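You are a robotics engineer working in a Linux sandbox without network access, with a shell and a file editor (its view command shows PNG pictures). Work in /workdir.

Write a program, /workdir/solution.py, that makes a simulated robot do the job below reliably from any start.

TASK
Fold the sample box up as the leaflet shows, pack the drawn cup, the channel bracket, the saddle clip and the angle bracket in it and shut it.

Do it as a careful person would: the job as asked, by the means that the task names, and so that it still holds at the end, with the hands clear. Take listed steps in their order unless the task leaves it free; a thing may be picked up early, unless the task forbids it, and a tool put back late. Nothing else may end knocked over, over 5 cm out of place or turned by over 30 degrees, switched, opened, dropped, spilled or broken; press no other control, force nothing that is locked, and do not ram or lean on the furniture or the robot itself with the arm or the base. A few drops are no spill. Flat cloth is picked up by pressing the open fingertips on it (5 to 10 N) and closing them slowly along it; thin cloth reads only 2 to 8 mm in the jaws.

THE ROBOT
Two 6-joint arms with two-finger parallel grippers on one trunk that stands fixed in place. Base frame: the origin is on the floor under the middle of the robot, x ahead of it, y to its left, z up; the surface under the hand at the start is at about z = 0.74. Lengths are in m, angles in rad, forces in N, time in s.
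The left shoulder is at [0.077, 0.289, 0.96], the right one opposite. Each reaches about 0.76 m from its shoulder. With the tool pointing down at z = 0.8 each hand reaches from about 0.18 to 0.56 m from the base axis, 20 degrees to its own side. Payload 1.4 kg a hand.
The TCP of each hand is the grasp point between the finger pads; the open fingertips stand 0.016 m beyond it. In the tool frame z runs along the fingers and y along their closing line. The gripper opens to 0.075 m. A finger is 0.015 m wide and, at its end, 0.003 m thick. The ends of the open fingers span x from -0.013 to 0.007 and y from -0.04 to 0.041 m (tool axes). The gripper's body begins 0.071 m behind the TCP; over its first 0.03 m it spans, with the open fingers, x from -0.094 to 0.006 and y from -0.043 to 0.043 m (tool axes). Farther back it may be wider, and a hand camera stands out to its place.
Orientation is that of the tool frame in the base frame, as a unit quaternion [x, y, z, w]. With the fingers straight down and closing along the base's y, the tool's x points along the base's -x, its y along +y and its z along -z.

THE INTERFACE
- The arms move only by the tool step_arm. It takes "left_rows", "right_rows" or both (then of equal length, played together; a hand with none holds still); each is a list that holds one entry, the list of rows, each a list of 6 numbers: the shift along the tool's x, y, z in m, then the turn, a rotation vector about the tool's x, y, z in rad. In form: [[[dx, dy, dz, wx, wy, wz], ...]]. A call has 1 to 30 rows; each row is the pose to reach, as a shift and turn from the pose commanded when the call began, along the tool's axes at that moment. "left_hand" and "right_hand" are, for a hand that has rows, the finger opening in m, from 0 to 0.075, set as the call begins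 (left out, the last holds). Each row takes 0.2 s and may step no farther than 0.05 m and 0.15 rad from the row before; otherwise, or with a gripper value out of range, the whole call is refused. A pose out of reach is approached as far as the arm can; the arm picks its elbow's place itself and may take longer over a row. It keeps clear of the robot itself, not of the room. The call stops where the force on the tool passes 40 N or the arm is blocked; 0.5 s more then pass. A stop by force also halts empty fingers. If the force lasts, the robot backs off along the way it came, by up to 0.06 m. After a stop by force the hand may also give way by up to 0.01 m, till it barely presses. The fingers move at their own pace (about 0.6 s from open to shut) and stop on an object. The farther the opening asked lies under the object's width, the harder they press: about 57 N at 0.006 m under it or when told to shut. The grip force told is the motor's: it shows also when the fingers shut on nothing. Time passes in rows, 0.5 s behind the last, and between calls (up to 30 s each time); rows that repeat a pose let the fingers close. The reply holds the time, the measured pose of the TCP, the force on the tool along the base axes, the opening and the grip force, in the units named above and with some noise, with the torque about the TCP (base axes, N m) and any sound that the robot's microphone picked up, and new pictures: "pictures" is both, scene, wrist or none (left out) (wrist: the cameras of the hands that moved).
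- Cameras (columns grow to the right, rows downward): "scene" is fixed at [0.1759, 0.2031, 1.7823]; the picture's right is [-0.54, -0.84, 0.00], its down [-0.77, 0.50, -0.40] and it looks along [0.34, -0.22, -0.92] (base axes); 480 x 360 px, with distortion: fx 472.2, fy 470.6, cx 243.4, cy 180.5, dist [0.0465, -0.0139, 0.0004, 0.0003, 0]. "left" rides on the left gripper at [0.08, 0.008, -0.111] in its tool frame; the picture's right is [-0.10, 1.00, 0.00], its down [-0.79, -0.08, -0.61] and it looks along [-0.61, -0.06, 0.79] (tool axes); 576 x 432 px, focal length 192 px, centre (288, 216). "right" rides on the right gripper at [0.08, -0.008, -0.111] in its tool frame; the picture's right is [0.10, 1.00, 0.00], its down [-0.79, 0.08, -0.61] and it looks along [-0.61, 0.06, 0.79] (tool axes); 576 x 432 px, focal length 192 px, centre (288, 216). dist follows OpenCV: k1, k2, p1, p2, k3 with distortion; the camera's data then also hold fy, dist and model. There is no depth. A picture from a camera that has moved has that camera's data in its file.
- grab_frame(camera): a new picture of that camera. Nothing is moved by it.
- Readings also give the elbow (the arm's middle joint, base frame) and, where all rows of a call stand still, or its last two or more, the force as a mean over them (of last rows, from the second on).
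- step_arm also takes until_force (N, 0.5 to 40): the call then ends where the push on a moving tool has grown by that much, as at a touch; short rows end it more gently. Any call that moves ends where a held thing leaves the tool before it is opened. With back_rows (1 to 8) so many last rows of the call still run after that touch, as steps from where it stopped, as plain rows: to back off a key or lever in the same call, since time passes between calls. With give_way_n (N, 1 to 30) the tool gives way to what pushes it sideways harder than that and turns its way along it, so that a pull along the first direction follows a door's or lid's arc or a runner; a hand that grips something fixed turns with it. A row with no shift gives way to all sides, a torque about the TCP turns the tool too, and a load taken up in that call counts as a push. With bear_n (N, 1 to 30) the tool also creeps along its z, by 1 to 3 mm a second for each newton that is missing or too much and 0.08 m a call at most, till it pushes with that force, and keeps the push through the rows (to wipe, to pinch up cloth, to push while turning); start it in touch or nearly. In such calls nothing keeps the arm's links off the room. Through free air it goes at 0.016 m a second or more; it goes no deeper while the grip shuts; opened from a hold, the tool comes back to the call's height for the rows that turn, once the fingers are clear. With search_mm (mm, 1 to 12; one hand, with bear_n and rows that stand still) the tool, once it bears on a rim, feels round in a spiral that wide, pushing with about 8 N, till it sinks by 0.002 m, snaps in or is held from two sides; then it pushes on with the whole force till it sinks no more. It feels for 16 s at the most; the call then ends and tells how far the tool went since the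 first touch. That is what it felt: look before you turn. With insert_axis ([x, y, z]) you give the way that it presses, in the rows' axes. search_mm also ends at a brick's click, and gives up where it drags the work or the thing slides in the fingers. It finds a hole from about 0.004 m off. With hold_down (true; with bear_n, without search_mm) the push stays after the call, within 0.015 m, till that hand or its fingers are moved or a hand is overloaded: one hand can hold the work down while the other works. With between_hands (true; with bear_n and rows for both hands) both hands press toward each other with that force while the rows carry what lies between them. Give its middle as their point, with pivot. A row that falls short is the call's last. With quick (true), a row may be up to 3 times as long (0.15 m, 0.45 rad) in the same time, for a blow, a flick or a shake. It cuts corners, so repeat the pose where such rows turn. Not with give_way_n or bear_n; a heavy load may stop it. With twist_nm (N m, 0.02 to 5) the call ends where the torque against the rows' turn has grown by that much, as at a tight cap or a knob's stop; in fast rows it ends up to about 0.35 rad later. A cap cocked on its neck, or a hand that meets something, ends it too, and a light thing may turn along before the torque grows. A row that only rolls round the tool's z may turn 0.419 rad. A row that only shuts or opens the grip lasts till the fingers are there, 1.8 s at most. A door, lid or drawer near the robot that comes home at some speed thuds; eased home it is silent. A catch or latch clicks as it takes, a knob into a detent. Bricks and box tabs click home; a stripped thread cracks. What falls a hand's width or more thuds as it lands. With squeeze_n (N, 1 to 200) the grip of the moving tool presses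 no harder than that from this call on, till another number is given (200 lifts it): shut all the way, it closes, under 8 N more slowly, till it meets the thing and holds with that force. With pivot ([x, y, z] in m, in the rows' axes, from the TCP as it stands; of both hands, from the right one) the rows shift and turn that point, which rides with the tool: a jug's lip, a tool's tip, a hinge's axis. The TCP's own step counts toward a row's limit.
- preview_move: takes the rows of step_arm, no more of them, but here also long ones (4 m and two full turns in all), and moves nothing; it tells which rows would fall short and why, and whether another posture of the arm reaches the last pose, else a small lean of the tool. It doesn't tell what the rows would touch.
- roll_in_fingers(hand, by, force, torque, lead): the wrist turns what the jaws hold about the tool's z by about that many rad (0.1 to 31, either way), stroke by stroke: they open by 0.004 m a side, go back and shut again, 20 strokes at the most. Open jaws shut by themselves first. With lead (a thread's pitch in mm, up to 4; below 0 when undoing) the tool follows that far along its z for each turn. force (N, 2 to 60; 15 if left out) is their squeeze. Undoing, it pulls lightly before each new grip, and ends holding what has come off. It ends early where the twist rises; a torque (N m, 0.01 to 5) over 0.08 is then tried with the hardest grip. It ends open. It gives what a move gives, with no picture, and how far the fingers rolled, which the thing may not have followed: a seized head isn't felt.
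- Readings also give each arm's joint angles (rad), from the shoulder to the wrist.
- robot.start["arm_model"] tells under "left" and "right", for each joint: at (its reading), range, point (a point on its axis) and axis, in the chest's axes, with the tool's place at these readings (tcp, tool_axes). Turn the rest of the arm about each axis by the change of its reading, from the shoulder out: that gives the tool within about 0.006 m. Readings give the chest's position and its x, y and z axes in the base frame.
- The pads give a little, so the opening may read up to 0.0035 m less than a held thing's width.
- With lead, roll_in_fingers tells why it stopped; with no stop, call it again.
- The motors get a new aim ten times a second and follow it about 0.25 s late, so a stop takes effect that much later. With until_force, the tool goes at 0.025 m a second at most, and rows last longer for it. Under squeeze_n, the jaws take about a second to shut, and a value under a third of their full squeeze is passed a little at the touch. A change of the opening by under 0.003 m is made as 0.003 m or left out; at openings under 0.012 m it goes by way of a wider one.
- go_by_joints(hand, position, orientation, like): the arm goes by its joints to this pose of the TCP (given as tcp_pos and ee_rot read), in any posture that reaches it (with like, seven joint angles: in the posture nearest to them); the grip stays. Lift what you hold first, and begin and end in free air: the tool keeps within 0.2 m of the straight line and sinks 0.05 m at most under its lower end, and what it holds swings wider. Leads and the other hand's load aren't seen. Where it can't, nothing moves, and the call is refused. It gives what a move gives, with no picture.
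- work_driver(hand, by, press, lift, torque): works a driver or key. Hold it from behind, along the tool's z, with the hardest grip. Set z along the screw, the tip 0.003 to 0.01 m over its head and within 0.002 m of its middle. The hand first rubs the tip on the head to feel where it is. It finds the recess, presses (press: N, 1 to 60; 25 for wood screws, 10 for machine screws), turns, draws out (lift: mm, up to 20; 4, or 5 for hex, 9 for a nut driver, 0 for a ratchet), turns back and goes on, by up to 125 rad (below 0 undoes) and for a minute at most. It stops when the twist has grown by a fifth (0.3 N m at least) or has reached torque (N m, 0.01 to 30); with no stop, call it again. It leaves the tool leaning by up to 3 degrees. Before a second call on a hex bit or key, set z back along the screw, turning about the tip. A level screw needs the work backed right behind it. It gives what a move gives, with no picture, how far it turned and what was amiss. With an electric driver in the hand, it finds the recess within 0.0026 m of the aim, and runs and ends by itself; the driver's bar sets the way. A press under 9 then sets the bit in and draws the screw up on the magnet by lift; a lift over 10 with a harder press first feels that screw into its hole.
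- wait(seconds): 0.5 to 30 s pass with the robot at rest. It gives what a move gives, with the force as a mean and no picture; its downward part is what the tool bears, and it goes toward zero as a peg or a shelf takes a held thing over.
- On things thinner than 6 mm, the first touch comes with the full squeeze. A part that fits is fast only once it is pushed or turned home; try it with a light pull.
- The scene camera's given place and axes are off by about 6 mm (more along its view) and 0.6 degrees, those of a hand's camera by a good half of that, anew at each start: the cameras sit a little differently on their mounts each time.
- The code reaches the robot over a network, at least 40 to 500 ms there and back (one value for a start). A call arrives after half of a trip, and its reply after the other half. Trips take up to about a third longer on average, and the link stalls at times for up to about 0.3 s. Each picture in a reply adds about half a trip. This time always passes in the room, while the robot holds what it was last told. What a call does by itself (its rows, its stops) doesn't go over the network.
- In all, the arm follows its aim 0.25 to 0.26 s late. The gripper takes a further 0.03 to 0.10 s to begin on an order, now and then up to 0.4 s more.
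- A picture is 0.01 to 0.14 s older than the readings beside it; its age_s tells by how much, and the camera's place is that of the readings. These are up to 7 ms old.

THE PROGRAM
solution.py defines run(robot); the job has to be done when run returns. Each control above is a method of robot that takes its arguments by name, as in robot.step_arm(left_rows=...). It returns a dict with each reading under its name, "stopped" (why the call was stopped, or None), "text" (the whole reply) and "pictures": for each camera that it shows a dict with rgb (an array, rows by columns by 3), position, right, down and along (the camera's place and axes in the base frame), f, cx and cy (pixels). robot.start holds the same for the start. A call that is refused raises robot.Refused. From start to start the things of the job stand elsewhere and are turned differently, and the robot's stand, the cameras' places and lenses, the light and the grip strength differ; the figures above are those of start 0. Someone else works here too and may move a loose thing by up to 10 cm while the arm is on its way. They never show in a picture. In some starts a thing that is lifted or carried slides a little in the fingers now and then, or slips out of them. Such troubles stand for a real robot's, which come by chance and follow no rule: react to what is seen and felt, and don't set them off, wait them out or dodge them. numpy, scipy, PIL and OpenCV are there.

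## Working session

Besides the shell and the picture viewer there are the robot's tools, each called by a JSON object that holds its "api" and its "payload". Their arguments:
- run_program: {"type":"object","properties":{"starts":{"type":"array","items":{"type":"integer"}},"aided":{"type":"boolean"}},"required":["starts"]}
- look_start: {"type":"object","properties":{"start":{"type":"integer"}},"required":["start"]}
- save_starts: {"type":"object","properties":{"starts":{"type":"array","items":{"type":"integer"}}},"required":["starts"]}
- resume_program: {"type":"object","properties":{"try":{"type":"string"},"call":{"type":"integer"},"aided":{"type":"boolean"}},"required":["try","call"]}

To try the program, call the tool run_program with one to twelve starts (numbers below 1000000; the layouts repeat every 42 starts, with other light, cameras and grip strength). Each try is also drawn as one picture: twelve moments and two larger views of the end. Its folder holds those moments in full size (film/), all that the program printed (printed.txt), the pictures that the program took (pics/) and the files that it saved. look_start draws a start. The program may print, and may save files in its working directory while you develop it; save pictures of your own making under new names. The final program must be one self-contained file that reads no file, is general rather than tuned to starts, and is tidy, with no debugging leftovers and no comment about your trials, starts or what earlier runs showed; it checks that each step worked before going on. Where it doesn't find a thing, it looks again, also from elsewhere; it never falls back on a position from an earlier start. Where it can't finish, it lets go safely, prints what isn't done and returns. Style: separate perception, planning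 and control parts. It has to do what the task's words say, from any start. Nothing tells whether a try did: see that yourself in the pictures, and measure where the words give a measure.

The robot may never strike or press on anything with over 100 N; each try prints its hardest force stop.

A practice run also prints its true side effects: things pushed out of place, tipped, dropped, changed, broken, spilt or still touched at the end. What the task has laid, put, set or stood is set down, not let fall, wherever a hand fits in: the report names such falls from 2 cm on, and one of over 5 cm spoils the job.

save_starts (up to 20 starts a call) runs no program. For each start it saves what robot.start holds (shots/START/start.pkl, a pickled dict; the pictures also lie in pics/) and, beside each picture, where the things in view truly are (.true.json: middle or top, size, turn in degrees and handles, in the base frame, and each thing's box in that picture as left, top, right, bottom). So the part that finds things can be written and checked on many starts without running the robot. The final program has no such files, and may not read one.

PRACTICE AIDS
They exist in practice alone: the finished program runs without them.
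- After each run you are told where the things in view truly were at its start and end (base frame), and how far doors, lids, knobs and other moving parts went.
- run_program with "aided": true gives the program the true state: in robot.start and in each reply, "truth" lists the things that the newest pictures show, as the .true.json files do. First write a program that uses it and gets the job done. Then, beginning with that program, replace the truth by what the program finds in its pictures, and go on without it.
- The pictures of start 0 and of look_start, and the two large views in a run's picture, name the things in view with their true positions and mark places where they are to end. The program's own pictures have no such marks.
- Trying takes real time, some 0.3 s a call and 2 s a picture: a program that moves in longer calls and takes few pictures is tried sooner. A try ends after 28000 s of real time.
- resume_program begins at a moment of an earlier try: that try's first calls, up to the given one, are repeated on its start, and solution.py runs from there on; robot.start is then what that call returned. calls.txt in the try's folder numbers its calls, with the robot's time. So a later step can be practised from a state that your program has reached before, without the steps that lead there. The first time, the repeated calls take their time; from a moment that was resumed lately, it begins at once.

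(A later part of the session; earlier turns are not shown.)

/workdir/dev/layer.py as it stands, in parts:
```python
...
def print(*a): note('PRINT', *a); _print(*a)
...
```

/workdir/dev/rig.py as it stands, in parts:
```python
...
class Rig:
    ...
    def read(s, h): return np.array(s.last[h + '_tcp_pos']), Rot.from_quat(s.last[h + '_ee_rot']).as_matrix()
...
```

```bash
cd /workdir; cat src/s5_partfind.py src/s7_control.py
```

```text
# ======================================================================================== perception: table and parts

CELL = 0.004
SQUARE = np.array([(i, j, 0) for i in (-1, 0, 1) for j in (-1, 0, 1)])
GRID = np.stack([*np.meshgrid(np.arange(0.1, 1.0, CELL), np.arange(-0.8, 0.8, CELL), indexing='ij'), np.full((225, 400), TABLE)], -1)


def disc(radius):
    size = 2 * int(radius / CELL) + 1
    return cv2.getStructuringElement(cv2.MORPH_ELLIPSE, (size, size))


def from_above(views, layer, height=0.0):
    """A layer of the views, laid on the table's grid and averaged with the sharper views first; and how sharply each cell is seen."""
    total, weights = 0.0, 1e-6
    for view in views:
        pixels, sight = view.project(GRID + height * UP), view.eye - GRID
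        distance = np.linalg.norm(sight, axis=2)
        weight = pick(view.free, pixels) * np.minimum((view.focal[0] * CELL / distance) ** 2 * (sight[..., 2] / distance) ** 2, 6)
        total, weights = total + weight * pick(layer(view), pixels), weights + weight
    return (total / weights).astype(np.float32), weights


def best_border(distance, evidence):
    """The distance beyond which the evidence sums highest, and that sum."""
    bins = np.arange(-1, 1, CELL)
    beyond = np.cumsum(np.histogram(distance, bins, weights=evidence)[0][::-1])[::-1]
    return bins[beyond.argmax()], beyond.max()


class Table:
    """The table's near and side edges, and spheres that cover what stands tall on it."""

    def __init__(self, views, box):
        blue, sharpness = from_above(views, lambda view: view.table)
        top = np.minimum(blue + from_above(views, lambda view: view.card)[0], 1)
        evidence = (2 * top - 1) * (sharpness > 0.1)
        ahead = (GRID[..., 0] < 0.55) & (abs(GRID[..., 1]) < 0.5)
        borders = {yaw: best_border(GRID[ahead] @ heading(yaw), evidence[ahead]) for yaw in rad(np.arange(-25, 25, 0.5))}
        yaw = max(borders, key=lambda yaw: borders[yaw][1])
        self.normals = np.array([heading(yaw + turn) for turn in (0, np.pi / 2, -np.pi / 2)])
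        strip = abs(GRID @ self.normals[0] - borders[yaw][0] - 0.15) < 0.15
        self.limits = np.array([borders[yaw][0]] + [best_border(GRID[strip] @ normal, evidence[strip])[0] for normal in self.normals[1:]])

        blank = box.first_hit(UP * 9, (GRID - UP * 9).reshape(-1, 3))[1].reshape(blue.shape) >= 0
        covered = (blue < 0.5) & (sharpness > 0.1) & (self.inset(GRID) > 0.02) & ~blank
        covered &= cv2.dilate(cv2.erode(covered.astype(np.uint8), disc(0.04)), disc(0.07)) == 1
        tops = (GRID + np.minimum(1.3 * CELL * np.cumsum(covered, 0), 0.22)[..., None] * UP)[::4, ::6][covered[::4, ::6]]
        self.tall = np.c_[np.vstack([tops, (2, 0, 0)]), np.full(len(tops) + 1, 0.01)]
        self.open = (cv2.dilate(covered.astype(np.uint8), disc(0.02)) == 0) & (self.inset(GRID) > 0.008) & (from_shoulder(GRID) < 0.76)

    def inset(self, places):
        """How far places lie within the table's edges."""
        return (places @ self.normals.T - self.limits).min(-1)

    def is_open(self, place):
        """Whether a part could lie here."""
        return self.open.flat[np.linalg.norm((GRID - place)[..., :2], axis=2).argmin()]


def metal(view):
    """How much each pixel differs from table and card: by its colour, or by its brightness against its surroundings."""
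    light = view.layers[..., 3]
    around = cv2.medianBlur((light * 40).astype(np.uint8), 41) / 40
    return np.maximum(ramp(view.hue, 0.1, 0.3), ramp(abs(light - around), 0.2, 0.4)).astype(np.float32) * (1 - view.card)


def likely_places(views, table, near=None, radius=0.0):
    """Places on the table at which something small stands out, the clearest first."""
    strange, sharpness = from_above(views, metal, PART_HEIGHT / 3)
    known = ((sharpness > 0.15) & table.open).astype(np.float32)
    inner, outer = (cv2.blur(strange * known, (size, size)) / (cv2.blur(known, (size, size)) + 0.05) for size in (9, 25))
    score = cv2.GaussianBlur(inner - 1.2 * outer, (0, 0), 1) * known * cv2.erode(table.open.astype(np.uint8), disc(0.008))
    if near is not None:
        score *= np.linalg.norm((GRID - near)[..., :2], axis=2) < radius
    peaks = (score > 0.12) & (score == cv2.dilate(score, disc(0.024)))
    return list(GRID[peaks][np.argsort(-score[peaks])][:10])


def edge_ways(view):
    """For each pixel how clearly an edge runs there, as the doubled angle of its normal; then the brightness."""
    light = view.layers[..., 3]
    gx, gy = (cv2.Sobel(light, cv2.CV_32F, *order, scale=0.125) for order in ((1, 0), (0, 1)))
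    xx, yy, xy = (cv2.GaussianBlur(product, (0, 0), 0.8) for product in (gx * gx, gy * gy, gx * gy))
    energy = xx + yy + max(0.0006, 3 * float(np.median((xx + yy)[view.table + view.card > 0.5])))
    return np.dstack([(xx - yy) / energy * view.free, 2 * xy / energy * view.free, light])


def part_scores(views, shape, places, yaw):
    """How well a shape at this yaw fits the views at each of some places that lie close together, from 0 to 1."""
    turn, total, count = rz(yaw), 0.0, 1e-6
    for view in views:
        eye = (view.eye - places.mean(0)) @ turn
        seen = shape.in_sight(shape.edge, eye)
        points = places[:, None] + shape.edge[seen] @ turn.T
        middle = points[len(points) // 2]
        tangent = view.project(middle + 0.001 * shape.along[seen] @ turn.T) - view.project(middle)
        weight, double = np.minimum(np.linalg.norm(tangent, axis=1), 1.2), 2 * np.arctan2(tangent[:, 1], tangent[:, 0])
        ways = pick(view.edge_ways, view.project(points))
        total = total - (ways[..., 0] * np.cos(double) + ways[..., 1] * np.sin(double)) @ weight
        count += weight.sum()
        for hole in shape.holes[shape.in_sight(shape.holes[:, :3], eye)]:
            ring = turn @ hole[:3] + np.array([np.zeros(3)] + [heading(a) * (hole[3] + 0.0025) for a in np.arange(6) * np.pi / 3])
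            light = pick(view.edge_ways, view.project(places[:, None] + ring))[..., 2]
            total = total + 8 * weight.mean() * ramp(np.median(light[:, 1:], axis=1) - light[:, 0], 0.1, 0.5)
            count += 8 * weight.mean()
    return total / count


def match_part(views, name, place):
    """The pose near a place in which the named part fits the sharpest views best."""
    def sharpness(view):
        sight = view.eye - place
        return pick(view.free, view.project(place + SQUARE * 0.025)).mean() ** 3 * view.focal[0] * sight[2] / (sight @ sight)

    views = sorted(views, key=sharpness)[-3:]
    views = [view for view in views if sharpness(view) >= 0.5 * sharpness(views[-1])]
    for view in views:
        if view.edge_ways is None:
            view.edge_ways = edge_ways(view)
    part, yaws = Part(name, place, 0, 0), np.arange(0, SHAPES[name].period, rad(7.5))
    for step, count in ((0.0018, 8), (0.0007, 3)):
        places = part.middle + step * np.array([(i, j, 0) for i in range(-count, count + 1) for j in range(-count, count + 1)])
        scores = np.array([part_scores(views, part.shape, places, yaw) for yaw in yaws])
        i, j = np.unravel_index(scores.argmax(), scores.shape)
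        part = Part(name, places[j], yaws[i], scores[i, j])
        yaws = part.yaw + rad(np.arange(-4.5, 5, 1.5))
    return part


def fit_parts(views, table, names, places):
    """Each of the named parts at each of the places, as well as it fits there."""
    fits = (match_part(views, name, place) for name in names for place in places)
    return [part for part in fits if part.match > 0.3 and table.is_open(part.middle)]


def share_out(fits, known, least):
    """Gives each part a place of its own, the best fit first. One that is known to lie elsewhere must fit clearly better."""
    def merit(part):
        return part.match - 0.13 * (part.name in known and np.linalg.norm(part.middle - known[part.name].middle) > 0.03)

    found = {}
    for part in sorted(fits, key=merit, reverse=True):
        apart = all(np.linalg.norm(part.middle - other.middle) > 0.024 for other in found.values())
        if merit(part) > least and apart and part.name not in found:
            found[part.name] = part
    return found


# ======================================================================================== control

JOINT_LAG = np.array([0.004, 0.013, 0.010, 0.009, 0.008, 0.007])
JOINT_STIFFNESS = np.array([80.0, 80, 80, 10, 10, 10])
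COMMAND_LOW, COMMAND_HIGH = np.maximum(JOINT_LOW + 0.01, (-9, -9, 0.38, -9, -9, -9)), JOINT_HIGH - 0.01
MOST_LEAD = 0.12
NO_FORCE = np.zeros(3)


class Stopped(Trouble):
    """The robot ended a move before its last row."""


class Rig:
    """Both arms and the newest readings."""

    def __init__(self, robot, calibration):
        self.robot, self.calibration, self.reading = robot, calibration, robot.start
        self.arms, self.clicks = {hand: Arm(self, hand) for hand in SIDE}, 0

    def call(self, control, **arguments):
        reply = getattr(self.robot, control)(**arguments)
        self.clicks += str(reply.get('heard')).count('click')
        self.reading = {**self.reading, **reply}
        for hand, arm in self.arms.items():
            arm.adrift |= hand + ' hand out of reach' in reply['text']
        return self.reading

    def wait(self, seconds):
        self.call('wait', seconds=seconds)

    def steady(self):
        """Waits until the arms have stopped swinging."""
        for _ in range(5):
            before = [arm.read_pose()[0] for arm in self.arms.values()]
            self.wait(0.5)
            if np.linalg.norm([arm.read_pose()[0] for arm in self.arms.values()] - np.array(before)) < 0.0012:
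                return

    def move(self, ways, step=0.035, turn=0.11, gaps=None, hold=0, **options):
        """Moves arms together through their waypoints, {arm: [(place, axes) or (place, axes, force), ...]}."""
        paths = {arm: arm.path(way, step, turn) for arm, way in ways.items()}
        length = max(map(len, paths.values())) + hold
        aims = [{arm: arm.aim(*path[min(i, len(path) - 1)]) for arm, path in paths.items()} for i in range(length)]
        options.update({arm.hand + '_hand': float(gap) for arm, gap in (gaps or {}).items()})
        while aims:
            aims = self.play(within_row_limits(aims), options)
            options = {}

    def play(self, aims, options):
        """Commands the first of the poses, [{arm: (place, axes)}, ...], in one call. Gives those that are left."""
        rows, kept = aims[:20], {arm: arm.command for arm in self.arms.values()}
        for arm in rows[0]:
            (p0, R0), arm.command = arm.command, rows[-1][arm]
            options[arm.hand + '_rows'] = [[np.r_[(p - p0) @ R0, turn_between(R0, R)].tolist() for p, R in (row[arm] for row in rows)]]
        reply = self.call('step_arm', **options)
        if not reply['stopped']:
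            return aims[20:]
        row = re.search(r'stopped in row (\d+).*left the tool', reply['text'])
        if row and not any(arm.loaded for arm in kept):
            # Card that slides out of the fingers is no reason to stop, but the stop has made both arms slack.
            for arm in kept:
                arm.command, arm.adrift = arm.read_pose(), True
            return [{**kept, **aim} for aim in aims[int(row[1]) - 1:]]
        for arm in kept:
            arm.take_reading()
        raise Stopped(reply['stopped'])


def within_row_limits(aims):
    """Puts poses in between wherever one lies too far from the one before."""
    rows = [{arm: arm.command for arm in aims[0]}]
    for aim in aims:
        last = rows[-1]
        strides = {arm: (p - last[arm][0], turn_between(last[arm][1], R)) for arm, (p, R) in aim.items()}
        count = 1 + int(max(max(np.linalg.norm(shift) / 0.048, np.linalg.norm(spin) / 0.14) for shift, spin in strides.values()))
        rows += [{arm: (last[arm][0] + shift * k / count, last[arm][1] @ rotation(spin * k / count)) for arm, (shift, spin) in strides.items()}
                 for k in range(1, count + 1)]
    return rows[1:]


class Arm:
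    """One soft arm. Its goal is the place of a chosen point of the hand, the tool's axes and the force to push with there.

    The commands lead the goal by the joints' friction and, up to a limit, by what the joints give under that force.
    """

    def __init__(self, rig, hand):
        self.rig, self.hand, self.point = rig, hand, TIP
        self.wobble = np.zeros(6)
        self.take_reading()

    def read_pose(self):
        reading = self.rig.reading
        return np.array(reading[self.hand + '_tcp_pos']), Rotation.from_quat(reading[self.hand + '_ee_rot']).as_matrix()

    def take_reading(self):
        self.command, self.loaded = self.read_pose(), False
        self.drift, self.trim, self.adrift = np.zeros(6), np.zeros(6), True
        self.goal, self.q_goal = (*self.pose(), NO_FORCE), self.joints

    @property
    def other(self):
        return next(arm for arm in self.rig.arms.values() if arm is not self)

    @property
    def joints(self):
        return np.delete(self.rig.reading[self.hand + '_joint angles'], 2)

    @property
    def opening(self):
        return self.rig.reading[self.hand + '_finger_gap']

    @property
    def grip(self):
        return self.rig.reading[self.hand + '_grasp_force']

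    def joint_error(self, q):
        return self.rig.calibration.joint_error(self.hand, q, self.drift) + self.wobble

    def posture(self):
        return Posture(self.hand, self.joints + self.joint_error(self.joints))

    def pose(self):
        posture = self.posture()
        return posture.p + posture.R @ self.point, posture.R

    def balls(self):
        return self.posture().balls(self.opening)

    def slack(self, p, R):
        """How far (rad) the joints stay from their limits with the chosen point at p."""
        q, slack = joints_for(self.hand, p - R @ self.point, R)
        q = q - self.joint_error(q)
        return min(slack, (q - COMMAND_LOW).min(), (COMMAND_HIGH - q).min())

    def use_point(self, point):
        p, R, force = self.goal
        self.goal, self.point = (p + R @ (point - self.point), R, force), np.asarray(point, float)

    def path(self, way, step, turn):
        path = [self.goal]
        for p, R, *push in way:
            (p0, R0, force0), force = path[-1], np.asarray(push[0], float) if push else NO_FORCE
            spin = turn_between(R0, R)
            count = 1 + int(0.999 * max(np.linalg.norm(p - p0) / step, np.linalg.norm(spin) / turn, np.linalg.norm(force - force0) / 3))
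            path += [(p0 + (p - p0) * k, R0 @ rotation(spin * k), force0 + (force - force0) * k) for k in np.arange(1, count + 1) / count]
        return path[1:]

    def aim(self, p, R, force):
        """Takes this as the goal and gives the pose to command for it."""
        wanted = joints_for(self.hand, p - R @ self.point, R)[0]
        posture = Posture(self.hand, wanted)
        self.drift = np.clip(self.drift + (wanted - self.joint_error(wanted) - self.q_goal) / 0.003, -1, 1)
        q = np.clip(wanted - self.joint_error(wanted), COMMAND_LOW, COMMAND_HIGH)
        self.goal, self.q_goal = (p, R, force), q
        # A firm push down close to the trunk would need a command inside it, unless the push slants away from it.
        for slant in np.linspace(0, 0.3, 13):
            give = posture.jacobian(p)[:3].T @ (force - slant * force[2] * AHEAD) / JOINT_STIFFNESS
            give *= MOST_LEAD / max(MOST_LEAD, np.linalg.norm(posture.jacobian(posture.p)[:3] @ give))
            command = Posture(self.hand, np.clip(q + JOINT_LAG * self.drift + self.trim + give, COMMAND_LOW, COMMAND_HIGH))
            if force[2] > -5 or trunk_gap(command.balls(self.opening)) > 0.005:
                break
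        return command.p, command.R

    def move(self, *way, gap=None, **options):
        self.rig.move({self: way or [self.goal]}, gaps=None if gap is None else {self: gap}, **options)

    def rise(self, height, **options):
        """Stops pushing, then goes straight up."""
        p, R, _ = self.goal
        self.move((p, R), (p + UP * height, R), **options)

    def settle(self):
        """In free air: works off what friction has left of the way to the goal."""
        for _ in range(3):
            if np.linalg.norm(self.pose()[0] - self.goal[0]) < 0.0012:
                break
            miss = self.q_goal - self.joints
            clear = abs(miss) > 0.0012
            self.trim = self.trim + np.where(clear & (miss * self.drift > 0) & (abs(self.drift) > 0.9), miss, 0)
            self.drift = np.where(clear, np.sign(miss), self.drift)
            self.move()
        self.trim = self.trim * 0.5

    def lack(self, *ways):
        """The further force along each of these ways that would bring the chosen point to its goal."""
        place, ways = self.pose()[0], np.array(ways)
        jacobian = ways @ self.posture().jacobian(place)[:3]
        return np.linalg.solve(jacobian / JOINT_STIFFNESS @ jacobian.T, ways @ (self.goal[0] - place))

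    def anchor(self):
        """In free air: after rows that fell short, commands a pose outright, so that the next rows start from a known one."""
        p, R = self.command
        self.trim = np.zeros(6)
        if self.adrift:
            try:
                self.rig.call('go_by_joints', hand=self.hand, position=p.tolist(), orientation=Rotation.from_matrix(R).as_quat().tolist())
                self.adrift = False
            except self.rig.robot.Refused:
                pass
```

```bash
cd /workdir; cat src/s8_plan.py; cat dev/layer.py
```

```text
# ======================================================================================== planning: paths

class Room:
    """All that is known to stand on the table."""

    def __init__(self):
        self.table, self.box, self.parts = None, None, {}

    def move_box(self, box):
        """Takes the box's new state; what it holds goes with it."""
        self.parts.update({name: part.moved(self.box, box) for name, part in self.parts.items() if self.box.holds(part)})
        self.box = box

    def on_floor(self, place):
        """The place on the table, or on the card where that lies flat."""
        depth = self.box.first_hit(np.r_[place[:2], TABLE + 0.008], -UP[None])[0][0]
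        return np.r_[place[:2], TABLE + CARD * (depth < 1)]

    def gap_to(self, balls, without=None, floor=0.0):
        """The room round spheres, with the table taken higher by floor. The fingertips' small ones may touch it."""
        bottom = balls[:, 2] - balls[:, 3] - TABLE
        if self.table is None:
            return bottom.min() - PART_HEIGHT
        low = balls[bottom < max(0.26, bottom.min() + 0.01)]
        others = np.vstack([self.table.tall] + [part.balls() for name, part in self.parts.items() if name != without])
        return min(bottom[balls[:, 3] > 0.0085].min() - floor, self.box.gap_to(low), balls_apart(low, others))


def rest_pose(hand):
    return np.array([0.3, 0.42 * SIDE[hand], TABLE + 0.17]), frame((0.25, 0, -1), (-1, 0, 0))


RESTING = {hand: Posture(hand, joints_for(hand, *rest_pose(hand))[0]).balls(FULL_GAP) for hand in SIDE}


def survey_poses(hand, box):
    """Poses from which a hand's camera sees the blank, spread so that they tell the joints' errors apart."""
    middle, mirrored = np.clip(box.at(0, 70, 0), (0.33, -0.04, TABLE), (0.42, 0.04, TABLE)), np.array([1, SIDE[hand], 1])
    for shift, z, x in (((0.0, 0.12, 0.14), (0, 0, -1), (-1, 0, 0)),
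                        ((0.0, 0.24, 0.13), (0, 0, -1), (-0.2, 1, 0)),
                        ((-0.02, 0.16, 0.08), (0.1, -0.7, -1), (0, 1, 0)),
                        ((0.04, 0.1, 0.09), (0, -1.1, -1), (-1, 0, 0)),
                        ((-0.04, 0.11, 0.07), (-0.25, 0, -1), (-1, 0, 0)),
                        ((-0.04, -0.02, 0.1), (0.1, 0, -1), (-1, -1.2, 0)),
                        ((-0.03, 0.13, 0.1), (0.2, 0.45, -1), (-1, 0, 0)),
                        ((-0.06, 0.06, 0.13), (0.45, -0.2, -1), (-1, 0, 0)),
                        ((0.03, 0.2, 0.22), (0.35, -0.1, -1), (-1, 0.6, 0))):
        yield middle + shift * mirrored, frame(z * mirrored, x * mirrored)


def viewpoints(hand, place):
    """Poses from which a hand's camera sees a place on the table past the shelf, each from another side."""
    out, poses = (place - shoulder(hand)) * (1, 1, 0), {}
    usual = (-max(0.03, np.linalg.norm(out) - 0.46) * unit(out), 0.3)
    for (shift, tilt), turn in itertools.product((usual, ((0.04, 0, 0), 0), ((0.1, 0, 0), -0.3), ((0.14, 0, 0), -0.4)), (0, 0.9, -0.9)):
        p, R = np.r_[(place + shift)[:2], TABLE + 0.09], frame(tilt * unit(out) - UP, -rz(turn) @ out)
        q, slack = joints_for(hand, p - R @ TIP, R)
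        eye = p + R @ CAMERA_BALLS[-1, :3]
        in_sight = unit(place - eye) @ R @ CAMERA_WAY > 0.72 and not behind_shelf(eye, place - eye, 0.025)
        if in_sight and slack > 0.02 and trunk_gap(Posture(hand, q).balls(FULL_GAP)) > 0.01:
            poses.setdefault(turn, (p, R))
    return list(poses.values())


def clearance(arm, p, R, room, gap, load=None, without=None, floor=0.0):
    """The room that is left round an arm in a pose, beyond what the other arm and the trunk need. load: spheres in the tool's axes.

    When a part is to be handled (without), the other arm is taken to be at rest by then.
    """
    posture = Posture(arm.hand, np.clip(joints_for(arm.hand, p - R @ arm.point, R)[0], COMMAND_LOW, COMMAND_HIGH))
    balls = posture.balls(gap)
    if load is not None:
        balls = np.vstack([balls, np.c_[posture.p + load[:, :3] @ posture.R.T, load[:, 3]]])
    other = RESTING[arm.other.hand] if without else arm.other.balls()
    return min(room.gap_to(balls, without, floor), balls_apart(balls, other) - 0.015, trunk_gap(balls) - 0.005)


def route(arm, p, R, room, gap, load=None):
    """Waypoints that go over to p while the joints turn evenly, no higher than what is in the way demands."""
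    p0, R0, _ = arm.goal
    q0, q1 = (joints_for(arm.hand, place - axes @ arm.point, axes)[0] for place, axes in ((p0, R0), (p, R)))
    shares = np.linspace(0, 1, 2 + int(max(np.linalg.norm(p - p0) / 0.03, abs(q1 - q0).max() / 0.09)))
    turning = [R0] + [Posture(arm.hand, q0 + (q1 - q0) * share).R for share in shares[1:-1]] + [R]
    places, heights = p0 + (p - p0) * shares[:, None], []
    for place, axes in zip(places, turning):
        merits = {}
        for height in np.arange(max(place[2], TABLE + 0.036), max(place[2] + 0.01, TABLE + 0.27), 0.012):
            merits[height] = clearance(arm, np.r_[place[:2], height], axes, room, gap, load, floor=PART_HEIGHT) - 0.02 * (height - place[2])
            if merits[height] > 0.014 - 0.02 * (height - place[2]):
                break
        heights.append(max(merits, key=merits.get))
    raised = np.where(np.array(heights) > places[:, 2], heights, 0)
    raised = np.maximum(raised, np.maximum(np.r_[raised[1:], 0], np.r_[0, raised[:-1]]))
    raised = np.minimum(np.maximum.accumulate(raised), np.maximum.accumulate(raised[::-1])[::-1])
    places[:, 2] = np.maximum(places[:, 2], raised)
    return [*zip(places, turning), (p, R)]


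# ======================================================================================== planning: places for the box

# For each stage: the best x and y of the base's middle, the least x, the table needed before that middle, and how y gives way with x.
STATIONS = {'far side': (0.385, -0.05, 0.32, 0.079, -1.0), 'walls': (0.385, -0.05, 0.355, 0.079, -1.0), 'back ears': (0.385, -0.05, 0.355, 0.05, 2.5),
            'lid': (0.39, -0.15, 0.345, 0.084, 0.3), 'shut': (0.385, -0.02, 0.35, 0.055, 0.0)}
# The cut edge of the panel that a stage begins on the robot's side, and how far it may overhang the table.
NEAR_EDGES = {'walls': ((-137.6, -55), 0.07), 'lid': ((-125, 249), 0.052)}


def station(box, table, work):
    """Where the box should stand for a stage of the work: in both arms' reach, off the leaflet, with table under what they press on."""
    x, y, least, support, slant = STATIONS[work]
    goal = box.changed((x, y * box.mirror), 0.0)
    while goal.gap_to(table.tall) < 0.03 and goal.middle[0] > least:
        goal = goal.changed(goal.middle - (0.005, 0, 0))
    goal = goal.changed(goal.middle + max(0, support - table.inset(goal.middle)) * np.array([1, slant * box.mirror, 0]))
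    return goal.changed(goal.middle + (snag(goal, table, work, 0.005), 0, 0))


def snag(box, table, work, margin=0.0):
    """How far along x the box must shift before its near panel can be hooked.

    The finger that presses needs table under it, and the one that hooks must not catch the table's edge instead.
    """
    if work not in NEAR_EDGES:
        return 0.0
    edge, overhang = NEAR_EDGES[work]
    inset = table.inset(box.at(*edge, 0))
    back, ahead = -0.004 - margin - inset, 0.021 + margin - inset
    return min(back, ahead, key=abs) if back < 0 < ahead else max(0.0, margin - overhang - inset)


def swept_area(box, goals):
    """Points of the table that the card covers on its way to these places, one after the other."""
    points = []
    for goal in goals:
        points += [box.towards(goal, share).faces()[::3] for share in np.linspace(0, 1, 6)]
        box = goal
    return np.vstack(points)[:, :2]


def plan_drag(front_arm, lid_arm, room, goal):
    """A stroke of two hands pressed on the flat blank, which follows them only in part.

    Gives {arm: (start, end, axes)} and the box as it should lie afterwards.
    """
    box, follows, strokes = room.box, 0.65, {}
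    share = min(1, 0.07 / max(np.linalg.norm(goal.at(0, y, 0) - box.at(0, y, 0)) for y in (-160, 240)))
    after = box.towards(goal, share)
    for arm, ys in ((front_arm, (-158, -110, -55)), (lid_arm, (245, 205, 165))):
        options = []
        for x, y, tilt, turn in itertools.product((0, -45, 45), ys, (0, -0.25, 0.25, 0.5, 0.8), (0, -0.7, 0.7)):
            before, way = box.at(x, y, 3), (after.at(x, y, 3) - box.at(x, y, 3)) / follows
            ends = [before + way * (k - (1 - follows) / 2) for k in (0, 1)]
            out = unit((before - shoulder(arm.hand)) * (1, 1, 0))
            R = frame(tilt * out - UP, -rz(turn) @ out)
            merit = (min(0.25, *(arm.slack(p + height * UP, R) for p in ends for height in (0, 0.05))) - 0.1 * abs(tilt) - 0.03 * abs(turn)
                     + 10 * min(room.table.inset(np.array(ends)).min() - 0.03, 0) - 0.001 * abs(y - ys[0]) - 0.0005 * abs(x))
            options.append((merit, (*ends, R)))
        options = sorted(options, key=lambda option: -option[0])[:20]
        strokes[arm] = max(options, key=lambda option: option[0] + 20 * min(0, *(
            clearance(arm, p + 0.012 * UP, option[1][2], room, 0) - 0.008 for p in option[1][:2])))[1]
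    return strokes, after


# ======================================================================================== planning: grips on the parts

class Grip:
    """A hand's hold on a part, which may fall short of the best point. Closing jaws turn the part by twist; part tells how it stands then."""

    def __init__(self, arm, part, point, angle, width, tilt, short, twist):
        self.arm, self.width = arm, width
        self.part = Part(part.name, part.to_room(point) - rz(part.yaw + twist) @ point, part.yaw + twist)
        out = heading(angle + np.pi / 2)
        self.place = point + out * (0.006 * np.tan(tilt) - short) + UP * np.interp(abs(tilt), rad([0, 49, 53]), (0.0045, 0.0085, 0.012))
        self.axes = frame(out * np.tan(tilt) - UP, -out)
        self.gap = min(FULL_GAP, width + 0.024 + 0.045 * abs(twist))
        self.effort = 0.25 * abs(tilt) + 0.5 * abs(twist) + 20 * short

    def pose(self, part, height=0.0):
        return part.to_room(self.place) + height * UP, rz(part.yaw) @ self.axes

    def load(self):
        """The part as spheres in the tool's axes."""
        p, R = self.pose(self.part)
        return np.c_[(self.part.balls()[:, :3] - p) @ R + TIP, self.part.balls()[:, 3]]


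def grips_on(part, arms, room):
    """The grips that an arm reaches without touching anything else, the easiest first."""
    grips = []
    for arm, (rank, (point, angle, width)) in itertools.product(arms, enumerate(part.shape.grips)):
        round_part = part.shape.period < 1
        reaches = [(tilt, 0) for tilt in rad([0, -14, -26, 12, 24, 33, 40, 45, 49])] + [(tilt, 0.006 if round_part else 0.015) for tilt in rad([49, 53])]
        for flip, (tilt, short), twist in itertools.product((0, np.pi), reaches, rad([0] if round_part else [0, -15, 15, -30, 30])):
            grip = Grip(arm, part, point, angle + flip, width, tilt, short, twist)
            p, R = grip.pose(grip.part)
            slack = min(arm.slack(p, R), arm.slack(p + 0.025 * UP, R))
            grip.effort += (0.06 * rank * (not round_part) - min(slack, 0.25) + 0.02 * np.linalg.norm(turn_between(arm.goal[1], R))
                            + 0.3 * np.linalg.norm(p - shoulder(arm.hand)))
            if slack > 0.02:
                grips.append(grip)
    for least in (0.009, 0.002, -0.005):
        for grip in sorted(grips, key=lambda grip: grip.effort)[:120]:
            if all(clearance(grip.arm, *grip.pose(grip.part, height), room, grip.gap, without=part.name) > least for height in (0, 0.035)):
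                yield grip


def best_place(grip, room, places):
    """Of some places, [(middle, bonus), ...], the one at which the grip sets the part down best, with the part turned to suit."""
    arm, best = grip.arm, (-np.inf, None)
    for (middle, bonus), turn in itertools.product(places, rad(np.arange(-180, 180, 15))):
        part = Part(grip.part.name, middle, grip.part.yaw + turn)
        p, R = grip.pose(part)
        slack = min(arm.slack(p, R), arm.slack(p + 0.07 * UP, R) + 0.1)
        merit = bonus + min(slack, 0.25) - 0.02 * abs(turn) + 0.3
        if slack > 0.04 and merit > best[0]:
            room_left = clearance(arm, p, R, room, grip.width + 0.012, grip.load(), without=part.name)
            merit += 20 * min(room_left - 0.015, 0)
            if room_left > -0.005 and merit > best[0]:
                best = (merit, part)
    return best[1]


def plan_carry(part, arms, room, places_for):
    """A grip on the part and the part as that grip can set it down, or None. places_for gives the places that an arm may choose from."""
    for grip in itertools.islice(grips_on(part, arms, room), 12):
        target = best_place(grip, room, places_for(grip.arm))
        if target:
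            return grip, target


def parking_places(arm, part, room, area):
    """Bare places within easy reach, beside the area that the box needs; the near and roomy ones first."""
    others = np.array([other.middle for other in room.parts.values() if other.name != part.name] + [2 * UP])
    places = []
    for x, y in itertools.product(np.arange(0.26, 0.52, 0.02), np.arange(0.24, 0.56, 0.02)):
        place = np.array([x, y * SIDE[arm.hand], TABLE])
        spare = (room.table.inset(place) - 0.04, np.linalg.norm(area - place[:2], axis=1).min() - 0.06,
                 np.linalg.norm(others - place, axis=1).min() - 0.065, 0.45 - np.linalg.norm((place - shoulder(arm.hand))[:2]))
        if min(spare) > 0:
            places.append((place, 3 * np.minimum(spare, (0.05, 0.03, 0.035, 0.03)).sum() - 0.4 * np.linalg.norm(place - part.middle)))
    return sorted(places, key=lambda entry: -entry[1])[:10]


def packing_places(arm, part, room):
    """The box's free quarters, kept clear of where the wings and the flap come down; far ones on the arm's own side first."""
    box = room.box
    others = np.array([other.middle for other in room.parts.values() if other.name != part.name] + [2 * UP])
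    places = [(box.at(x, y, 3), 0.002 * x + 0.004 * y * box.mirror * SIDE[arm.hand]) for x in (36, -36) for y in (-24, 35)]
    return [(place, bonus) for place, bonus in places if np.linalg.norm(others - place, axis=1).min() > 0.042]


def well_packed(box, part):
    x, y, _ = box.local(part.to_room(part.shape.corners)).T
    return abs(x).max() < 73 and -62 < y.min() and y.max() < 72




# ---------------------------------------------------------------- development layer
import pickle, base64, traceback, time, zlib
np.set_printoptions(precision=3, suppress=True, linewidth=200)
TRUTH, DUMP, NOTES, LOG, COUNT = {}, {}, [], [], {'scene': 0, 'left': 0, 'right': 0}
RESUME = None; STEP = [0]; CLOCK = [0]; CALL0 = [0]; STOP_AT = None; JOB = [None]
def note(*a):
    NOTES.append(f"[{len(LOG) + CALL0[0]} t{CLOCK[0]:.0f}] " + ' '.join(f'{x:.3g}' if isinstance(x, float) else str(x) for x in a))
_print = print
def print(*a): note('PRINT', *a); _print(*a)
def absorb(r):
    CLOCK[0] = r.get('clock', CLOCK[0])
    for t in r.get('truth') or []: TRUTH[t['name']] = dict(t, call=len(LOG))
class Recorder:
    def __init__(s, robot): s._r = robot; s.start = robot.start; s.Refused = robot.Refused; absorb(robot.start)
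    def __getattr__(s, name):
        f = getattr(s._r, name)
        def call(**kw):
            try: r = f(**kw)
            except s.Refused as e: note('REFUSED', name, str(e)[:200]); raise
            small = {k: v for k, v in r.items() if k != 'pictures'}
            small['pictures'] = {c: {k: v for k, v in p.items() if k != 'rgb'} for c, p in (r.get('pictures') or {}).items()}
            for c in small['pictures']: COUNT[c] += 1; small['pictures'][c]['index'] = COUNT[c]
            if JOB[0]: small['arms'] = {a.hand: (a.goal, a.point, a.joint_error(a.joints)) for a in JOB[0].arms}
            LOG.append((name, kw, small)); absorb(r)
            for l in r['text'].split('\n'):
                if l != 'taken' and (not l.startswith(('left', 'right', 'chest', 'clock', 'stops so', 'truth')) or 'reach' in l or 'short' in l): note('   >', l[:170])
            return r
        return call
_view = Eyes.view
def view(self, camera):
    v = _view(self, camera); v.index = COUNT[camera]; DUMP.setdefault('views', {})[camera, v.index] = (len(LOG), v.joints, self.tints[camera], {h: (a.balls().astype('f4')) for h, a in self.rig.arms.items()}, v.drift); SEEN.append((camera, v.index)); return v
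Eyes.view = view; SEEN = []
def plain(o):
    if isinstance(o, dict): return {k: plain(v) for k, v in o.items() if k not in ('frames', 'shape', 'rig')}
    if isinstance(o, (list, tuple)): return type(o)(plain(v) for v in o)
    if hasattr(o, '__dict__'): return {'__class__': type(o).__name__, **plain(o.__dict__)}
    return o
def true_name(n, mirror):
    n = {'front': 'front wall', 'rim': 'wall top', 'inner': 'inner wall', 'back': 'back wall', 'flap': 'lid flap'}.get(n, n).replace('wing', 'lid wing')
    return 'sample box ' + n.replace('near', 'left' if mirror > 0 else 'right').replace('far', 'right' if mirror > 0 else 'left')
def true_pose():
    T = TRUTH.get('sample box')
    return (np.array(T['centre']), wrap(rad(T['yaw']), np.pi), T['tilt']) if T else None
def gauge():
    return DUMP.get('gauge')
def from_truth(p):
    c, yaw, g = gauge(); return g + rz(yaw) @ ((np.array(p) - c) * [1, 1, 0])
TOLD = {}
_look = Job.look
def look(self, arm, *searches, also=()):
    n0 = len(SEEN) - len(also); before = self.box; t0 = time.process_time(); QUAL.clear()
    try: return _look(self, arm, *searches, also=also)
    finally:
        b = self.box; loose = {n for r in searches for ns in r for n in ns}; out = []
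        for n, a in b.folds.items():
            t = TRUTH.get(true_name(n, b.mirror), {}); tv = t.get('now') if t.get('call', -99) >= len(LOG) - 3 else None
            if n in loose or abs(a - TOLD.get(n, 0)) > 4 or (tv is not None and abs(tv - a) > 5):
                out.append(''.join(w[0] for w in n.split()) + (n[1] if ' ' not in n else '') + f'={a:.0f}' + (f'({tv:.0f})' if tv is not None else '')); TOLD[n] = a
        e = ''
        if true_pose() and gauge():
            p, yaw, tilt = true_pose(); d = (b.middle - from_truth(p)) * 1000; e = f"err {d[0]:.0f},{d[1]:.0f},{np.degrees(wrap(b.yaw - yaw - gauge()[1], np.pi)):.0f}" + (f' TILT{tilt}' if tilt else '')
        note('look', ','.join(f'{c[0]}{i}' for c, i in SEEN[n0:]), 'q' + '/'.join(f'{q:.2f}:{a:.0f}' for q, a in QUAL), f'at {b.middle[0] * 1000:.0f},{b.middle[1] * 1000:.0f},{np.degrees(b.yaw):.0f}', e, f'w{abs(arm.wobble).max() * 1000:.0f}', *out)
        DUMP.setdefault('looks', []).append((len(LOG), SEEN[n0:], plain(before), searches, plain(b)))
        DUMP.setdefault('moments', {})[len(LOG) + CALL0[0]] = (STEP[0], state(self))
Job.look = look; QUAL = []
_bq = box_quality
def box_quality(*a): r = _bq(*a); QUAL.append(r); return r
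_np = Job.note_parts
def note_parts(self, views, near=None):
    r = _np(self, views, near); note('parts', ','.join(f'{v.camera[0]}{v.index}' for v in views), *[part_note(self.room.parts[n]) for n in r])
    if STEP[0]: DUMP.setdefault('moments', {})[len(LOG) + CALL0[0]] = (STEP[0], state(self))
    DUMP.setdefault('partlooks', []).append((len(LOG), [(v.camera, v.index) for v in views], near, plain(self.box))); return r
Job.note_parts = note_parts
def part_note(P):
    t = TRUTH.get(P.name); s = f"{P.name[:3]} {P.match:.2f} {P.middle[0] * 1000:.0f},{P.middle[1] * 1000:.0f}"
    if t and gauge(): s += f" ({np.linalg.norm((P.middle - from_truth(t['centre']))[:2]) * 1000:.0f}mm {np.degrees(wrap(P.yaw - rad(t['yaw']) - gauge()[1], P.shape.period)):.0f}d" + (f" TILT{t['tilt']}" if t.get('tilt') else '') + ')'
    return s
_survey = Job.survey
def survey(self):
    _survey(self); b = self.box
    if true_pose(): p, yaw, _ = true_pose(); DUMP['gauge'] = (p, wrap(b.yaw - yaw, np.pi), b.middle)
    DUMP['cal'] = self.calibration.values.copy(); DUMP['table'] = plain(self.room.table); DUMP['box0'] = plain(b)
    note('survey', 'mirror', b.mirror, f'at {b.middle[0] * 1000:.0f},{b.middle[1] * 1000:.0f},{np.degrees(b.yaw):.0f}', 'edge', self.room.table.limits[0], 'leaflet', self.room.table.tall[:, 0].min(), *[part_note(P) for P in self.room.parts.values()])
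Job.survey = survey
def traced(name, obj=None):
    f = getattr(obj, name) if obj else globals()[name]
    def g(*a, **k):
        note(name, *[round(x) if isinstance(x, float) else x for x in a if isinstance(x, (int, float, str))], *[f"{x.arm.hand[0]} {x.part.name[:3]} w{x.width * 1000:.0f} tilt{np.degrees(np.arccos(-x.axes[2, 2])):.0f}" for x in a if isinstance(x, Grip)])
        r = f(*a, **k)
        if name == 'stroke': NOTES[-1] += f' -> {r}'
        if name == 'take': note('   took', r, round(a[0].arm.opening * 1000, 1))
        return r
    setattr(obj, name, g) if obj else globals().__setitem__(name, g)
for n in 'drag slide stroke push_over turn_ear roll_over press_rim pinch_home lift_by_wing sweep ease_back straddle tuck_in take set_down'.split(): traced(n)
traced('begin', FrontLift); traced('crease_rim', FrontLift); traced('let_go', Job); traced('locate', Job); traced('search_parts', Job)
BIAS = [0, 0, 0]
_tuck = tuck_in
def tuck_in(arm, backing, box):
    real = tuck_pose
    globals()['tuck_pose'] = lambda b, *a, **k: (lambda r: (r[0] + b.way(*BIAS) / 1000, *r[1:]))(real(b, *a, **k))
    try: _tuck(arm, backing, box)
    finally: globals()['tuck_pose'] = real
def state(job):
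    return dict(cal=job.calibration.values.copy(), arms={a.hand: plain(a.__dict__) for a in job.arms}, reading={k: v for k, v in job.rig.reading.items() if k not in ('pictures', 'truth')}, clicks=job.rig.clicks,
                tints=dict(job.eyes.tints), room=plain(job.room), holds=dict(job.holds), standing=set(job.standing), gauge=gauge())
def restore(job, st):
    job.calibration.values[:] = st['cal']; job.rig.reading = dict(st['reading']); job.rig.clicks = st['clicks']; job.eyes.tints = st['tints']; job.eyes.samples = {}; job.holds = st['holds']; job.standing = st.get('standing') or {n for n, a in st['room']['box']['folds'].items() if a > 58}; DUMP['gauge'] = st['gauge']
    for a in job.arms: a.__dict__.update(st['arms'][a.hand])
    r = st['room']; b = r['box']; job.room.box = Box(b['middle'], b['yaw'], b['mirror'], b['folds']); t = Table.__new__(Table); t.__dict__.update({k: v for k, v in r['table'].items() if k != '__class__'}); job.room.table = t
    job.room.parts = {n: Part(n, p['middle'], p['yaw'], p['match']) for n, p in r['parts'].items()}
    DUMP['cal'] = st['cal']; DUMP['table'] = r['table']
TRIES = {}; MAX_TRIES = 2
class Enough(BaseException): pass
_attempt = Job.attempt
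def attempt(self, title, step):
    k = [t for t, _ in self.steps()].index(title)
    if RESUME and k < RESUME[0]: return True
    DUMP.setdefault('states', {})[k] = (len(LOG) + CALL0[0], state(self))
    if k == STOP_AT: raise Enough
    note(f'=== {k}', title); STEP[0] = k
    def counted():
        TRIES[k] = TRIES.get(k, 0) + 1
        if TRIES[k] > MAX_TRIES: raise Enough
        step()
    return _attempt(self, title, counted)
Job.attempt = attempt
def run(robot):
    global RESUME
    t0 = time.process_time()
    try:
        rec = Recorder(robot)
        if RESUME:
            RESUME = pickle.loads(zlib.decompress(base64.b64decode(RESUME))); CALL0[0] = RESUME[1]; rec.start = {**RESUME[2]['reading'], 'pictures': {}}
        job = JOB[0] = Job(rec)
        if RESUME: restore(job, RESUME[2])
        job.work()
    except Enough: pass
    except Exception: note(traceback.format_exc()); _print(traceback.format_exc()[-300:])
    finally:
        note('cpu', round(time.process_time() - t0))
        open('notes.txt', 'w').write('\n'.join(NOTES) + '\n'); pickle.dump((LOG, plain(DUMP)), open('log.pkl', 'wb'))
```

```bash
cd /workdir; cp -r src tmp/src_run070; cat src/s*.py > tmp/final.py; python3 -m pyflakes tmp/final.py 2>&1 | head; python3 - <<'P'
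import ast,re,collections
s=open('/workdir/tmp/final.py').read(); t=ast.parse(s)
names=collections.Counter()
for n in ast.walk(t):
    if isinstance(n,ast.Name) and isinstance(n.ctx,ast.Load): names[n.id]+=1
    if isinstance(n,ast.Attribute) and isinstance(n.ctx,ast.Load): names[n.attr]+=1
for n in ast.walk(t):
    if isinstance(n,(ast.FunctionDef,ast.ClassDef)) and not names[n.name] and not n.name.startswith('__'): print('unused def',n.name)
    if isinstance(n,ast.Name) and isinstance(n.ctx,ast.Store) and not names[n.id]: print('unused name',n.id,n.lineno)
    if isinstance(n,ast.Attribute) and isinstance(n.ctx,ast.Store) and not names[n.attr]: print('unused attr',n.attr,n.lineno)
for f in ast.walk(t):
    if isinstance(f,ast.FunctionDef):
        loads={n.id for n in ast.walk(f) if isinstance(n,ast.Name) and isinstance(n.ctx,ast.Load)}
        for a in f.args.args:
            if a.arg not in loads and a.arg!='self': print('unused arg',f.name,a.arg)
        for n in ast.walk(f):
            if isinstance(n,ast.Name) and isinstance(n.ctx,ast.Store) and n.id not in loads and n.id!='_': print('unused local',f.name,n.id)
print(max(map(len,s.split('\n'))), sum(len(l)>140 for l in s.split('\n')), len(s.split('\n')))
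print([ (i+1) for i,l in enumerate(s.split('\n')) if l.startswith('# ====') and s.split('\n')[i-1].strip()])
P
grep -n "#" tmp/final.py | grep -v "====" ; grep -n -i "start\b\|trial\|run \|debug" tmp/final.py | grep '"""\|#'
```

```text
python3.13: No module named pyflakes
unused def run
unused name _ 1492
unused name _ 1631
unused name _ 935
unused name _ 1077
unused name _ 1184
unused name _ 1357
unused name _ 1588
unused name _ 1832
unused name _ 1872
unused name _ 1919
unused name _ 1963
unused name _ 2010
unused name _ 2033
unused name _ 2102
unused name _ 2113
unused name _ 2128
unused name _ 2196
unused name _ 163
unused name _ 163
unused name _ 163
unused name _ 332
unused name _ 1072
unused name _ 2313
unused name _ 1413
unused name _ 1415
unused name _ 1412
unused name _ 1975
unused name _ 1829
172 27 2328
[716]
187:# The box's axes: x leads away from the robot, y from the front wall to the lid, z up. With the lid on the robot's right they are mirrored.
962:            # Card that slides out of the fingers is no reason to stop, but the stop has made both arms slack.
1058:        # A firm push down close to the trunk would need a command inside it, unless the push slants away from it.
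1205:# For each stage: the best x and y of the base's middle, the least x, the table needed before that middle, and how y gives way with x.
1208:# The cut edge of the panel that a stage begins on the robot's side, and how far it may overhang the table.
1455:    # The outer fingertip sticks on the table until the tipping has eased it, so the tipping begins slowly.
1459:    # An arm that ends a call far behind its command counts as blocked, so the call ends with less force.
1637:        # The gripper leaves out a small change of its squeeze.
1797:# Where a closed hand holds the box down: place, the fingers' way, the camera's side and the force, all in the box's axes.
1853:    # ---- moving about
1895:    # ---- looking at the box
1982:    # ---- parts
2121:    # ---- folds
2236:        # Those strokes make the box creep, which may bring the near wing's edge to where the table ends.
1094:        """In free air: after rows that fell short, commands a pose outright, so that the next rows start from a known one."""
```

```bash
cd /workdir; awk 'length>145 {print FILENAME":"FNR": "$0}' src/s*.py; tail -c 100 src/s4_boxfit.py | od -c | tail -3; for f in src/*.py; do echo $f $(tail -n 3 $f | grep -c '^$'); done
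```

```text
src/s2_box.py:26:         panels[end + ' front ear'] = (side, (0, -78.2), (-1, 0), half((89.6, -136.5), (125.5, -136.5), (135.5, -117), (135.5, -78.2), (89.6, -78.2)))
src/s4_boxfit.py:133:                           {name: box.folds[name] + np.degrees(turn) for name, turn in zip(names, step[3:first]) if box.folds[name] or name in (folds or {})})
src/s4_boxfit.py:154:     guesses = [box.changed(folds={name: angle for names, angle in zip(ranges, angles) for name in names}) for angles in itertools.product(*ranges.values())]
src/s8_plan.py:102: STATIONS = {'far side': (0.385, -0.05, 0.32, 0.079, -1.0), 'walls': (0.385, -0.05, 0.355, 0.079, -1.0), 'back ears': (0.385, -0.05, 0.355, 0.05, 2.5),
src/s8_plan.py:192:         reaches = [(tilt, 0) for tilt in rad([0, -14, -26, 12, 24, 33, 40, 45, 49])] + [(tilt, 0.006 if round_part else 0.015) for tilt in rad([49, 53])]
src/s9a_moves.py:9:                       end + ' front ear': ((s * 86.6, -78.2), (s, 0), (0, -1), 51, 0), end + ' back ear': ((s * 86.6, 78.2), (s, 0), (0, 1), 51, 0)})
src/s9a_moves.py:220:         self.arm.move(*[(self.tip(angle, angle) + 0.008 * self.crease.way(2 * angle - 90), self.R) for angle in np.linspace(35, 16, 6)], step=0.015)
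src/s9a_moves.py:236:             arm.move((top + 0.019 * crease.way(90 + aim), self.R, force * crease.way(np.interp(now, (0, 30, 72, 78), (183, 212, 277, 283)))), step=0.006, hold=1)
src/s9a_moves.py:361:         arm.move((*sweep_pose(box, wall, bend), crease.way(wall + bend + 90) - 2 * crease.way(wall + bend) * (wall + bend < 50)), step=0.012, hold=1)
src/s9a_moves.py:399:     for bend, reach, tilt, pull in ((66, 116, 0, 0.5), (66, 100, 0, 2.5), (66, 87, 0, 5), (67, 86, 2, 7), (71, 86, 5, 7), (76, 86, 8, 7), (80, 87, 11, 6), (80, 87, 11, 4)):
src/s9a_moves.py:400:         arm.rig.move({arm: [tuck_pose(box, bend, reach, tilt, (0, pull, -down))], backing: [(p, R, box.way(0, -0.9 * pull, 0))]}, step=0.008, hold=1)
src/s9b_job.py:114:             box = max((track_box(views, guess, self.calibration, searches) for guess in (self.box, moved)), key=lambda guess: box_score(views, guess))
src/s9b_job.py:171:             if np.linalg.norm(goal.middle - self.box.middle) < 0.009 and abs(self.box.yaw) < rad(3) and not snag(self.box, self.room.table, work):
src/s9b_job.py:323:             if not (self.carry(name, lambda arm: packing_places(arm, self.room.parts[name], self.room)) or self.carry(name, self.park_places(name))):
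src/s9b_job.py:374:             self.approach(arm, lambda box: ear_pose(box, name, 45, height=51, turn=ear_range(arm, box.changed(folds={name: 0}), name, top)[0] + 30),
0000120   o   s   e   }   ,       w   o   b   b   l   e   =   0   .   0
0000140   0   3   )  \n
0000144
src/s0_head.py 2
src/s1_arm.py 2
src/s2_box.py 2
src/s2b_parts.py 2
src/s3_view.py 2
src/s4_boxfit.py 0
src/s5_partfind.py 2
src/s6_eyes.py 2
src/s7_control.py 2
src/s8_plan.py 2
src/s9a_moves.py 2
src/s9b_job.py 1
```

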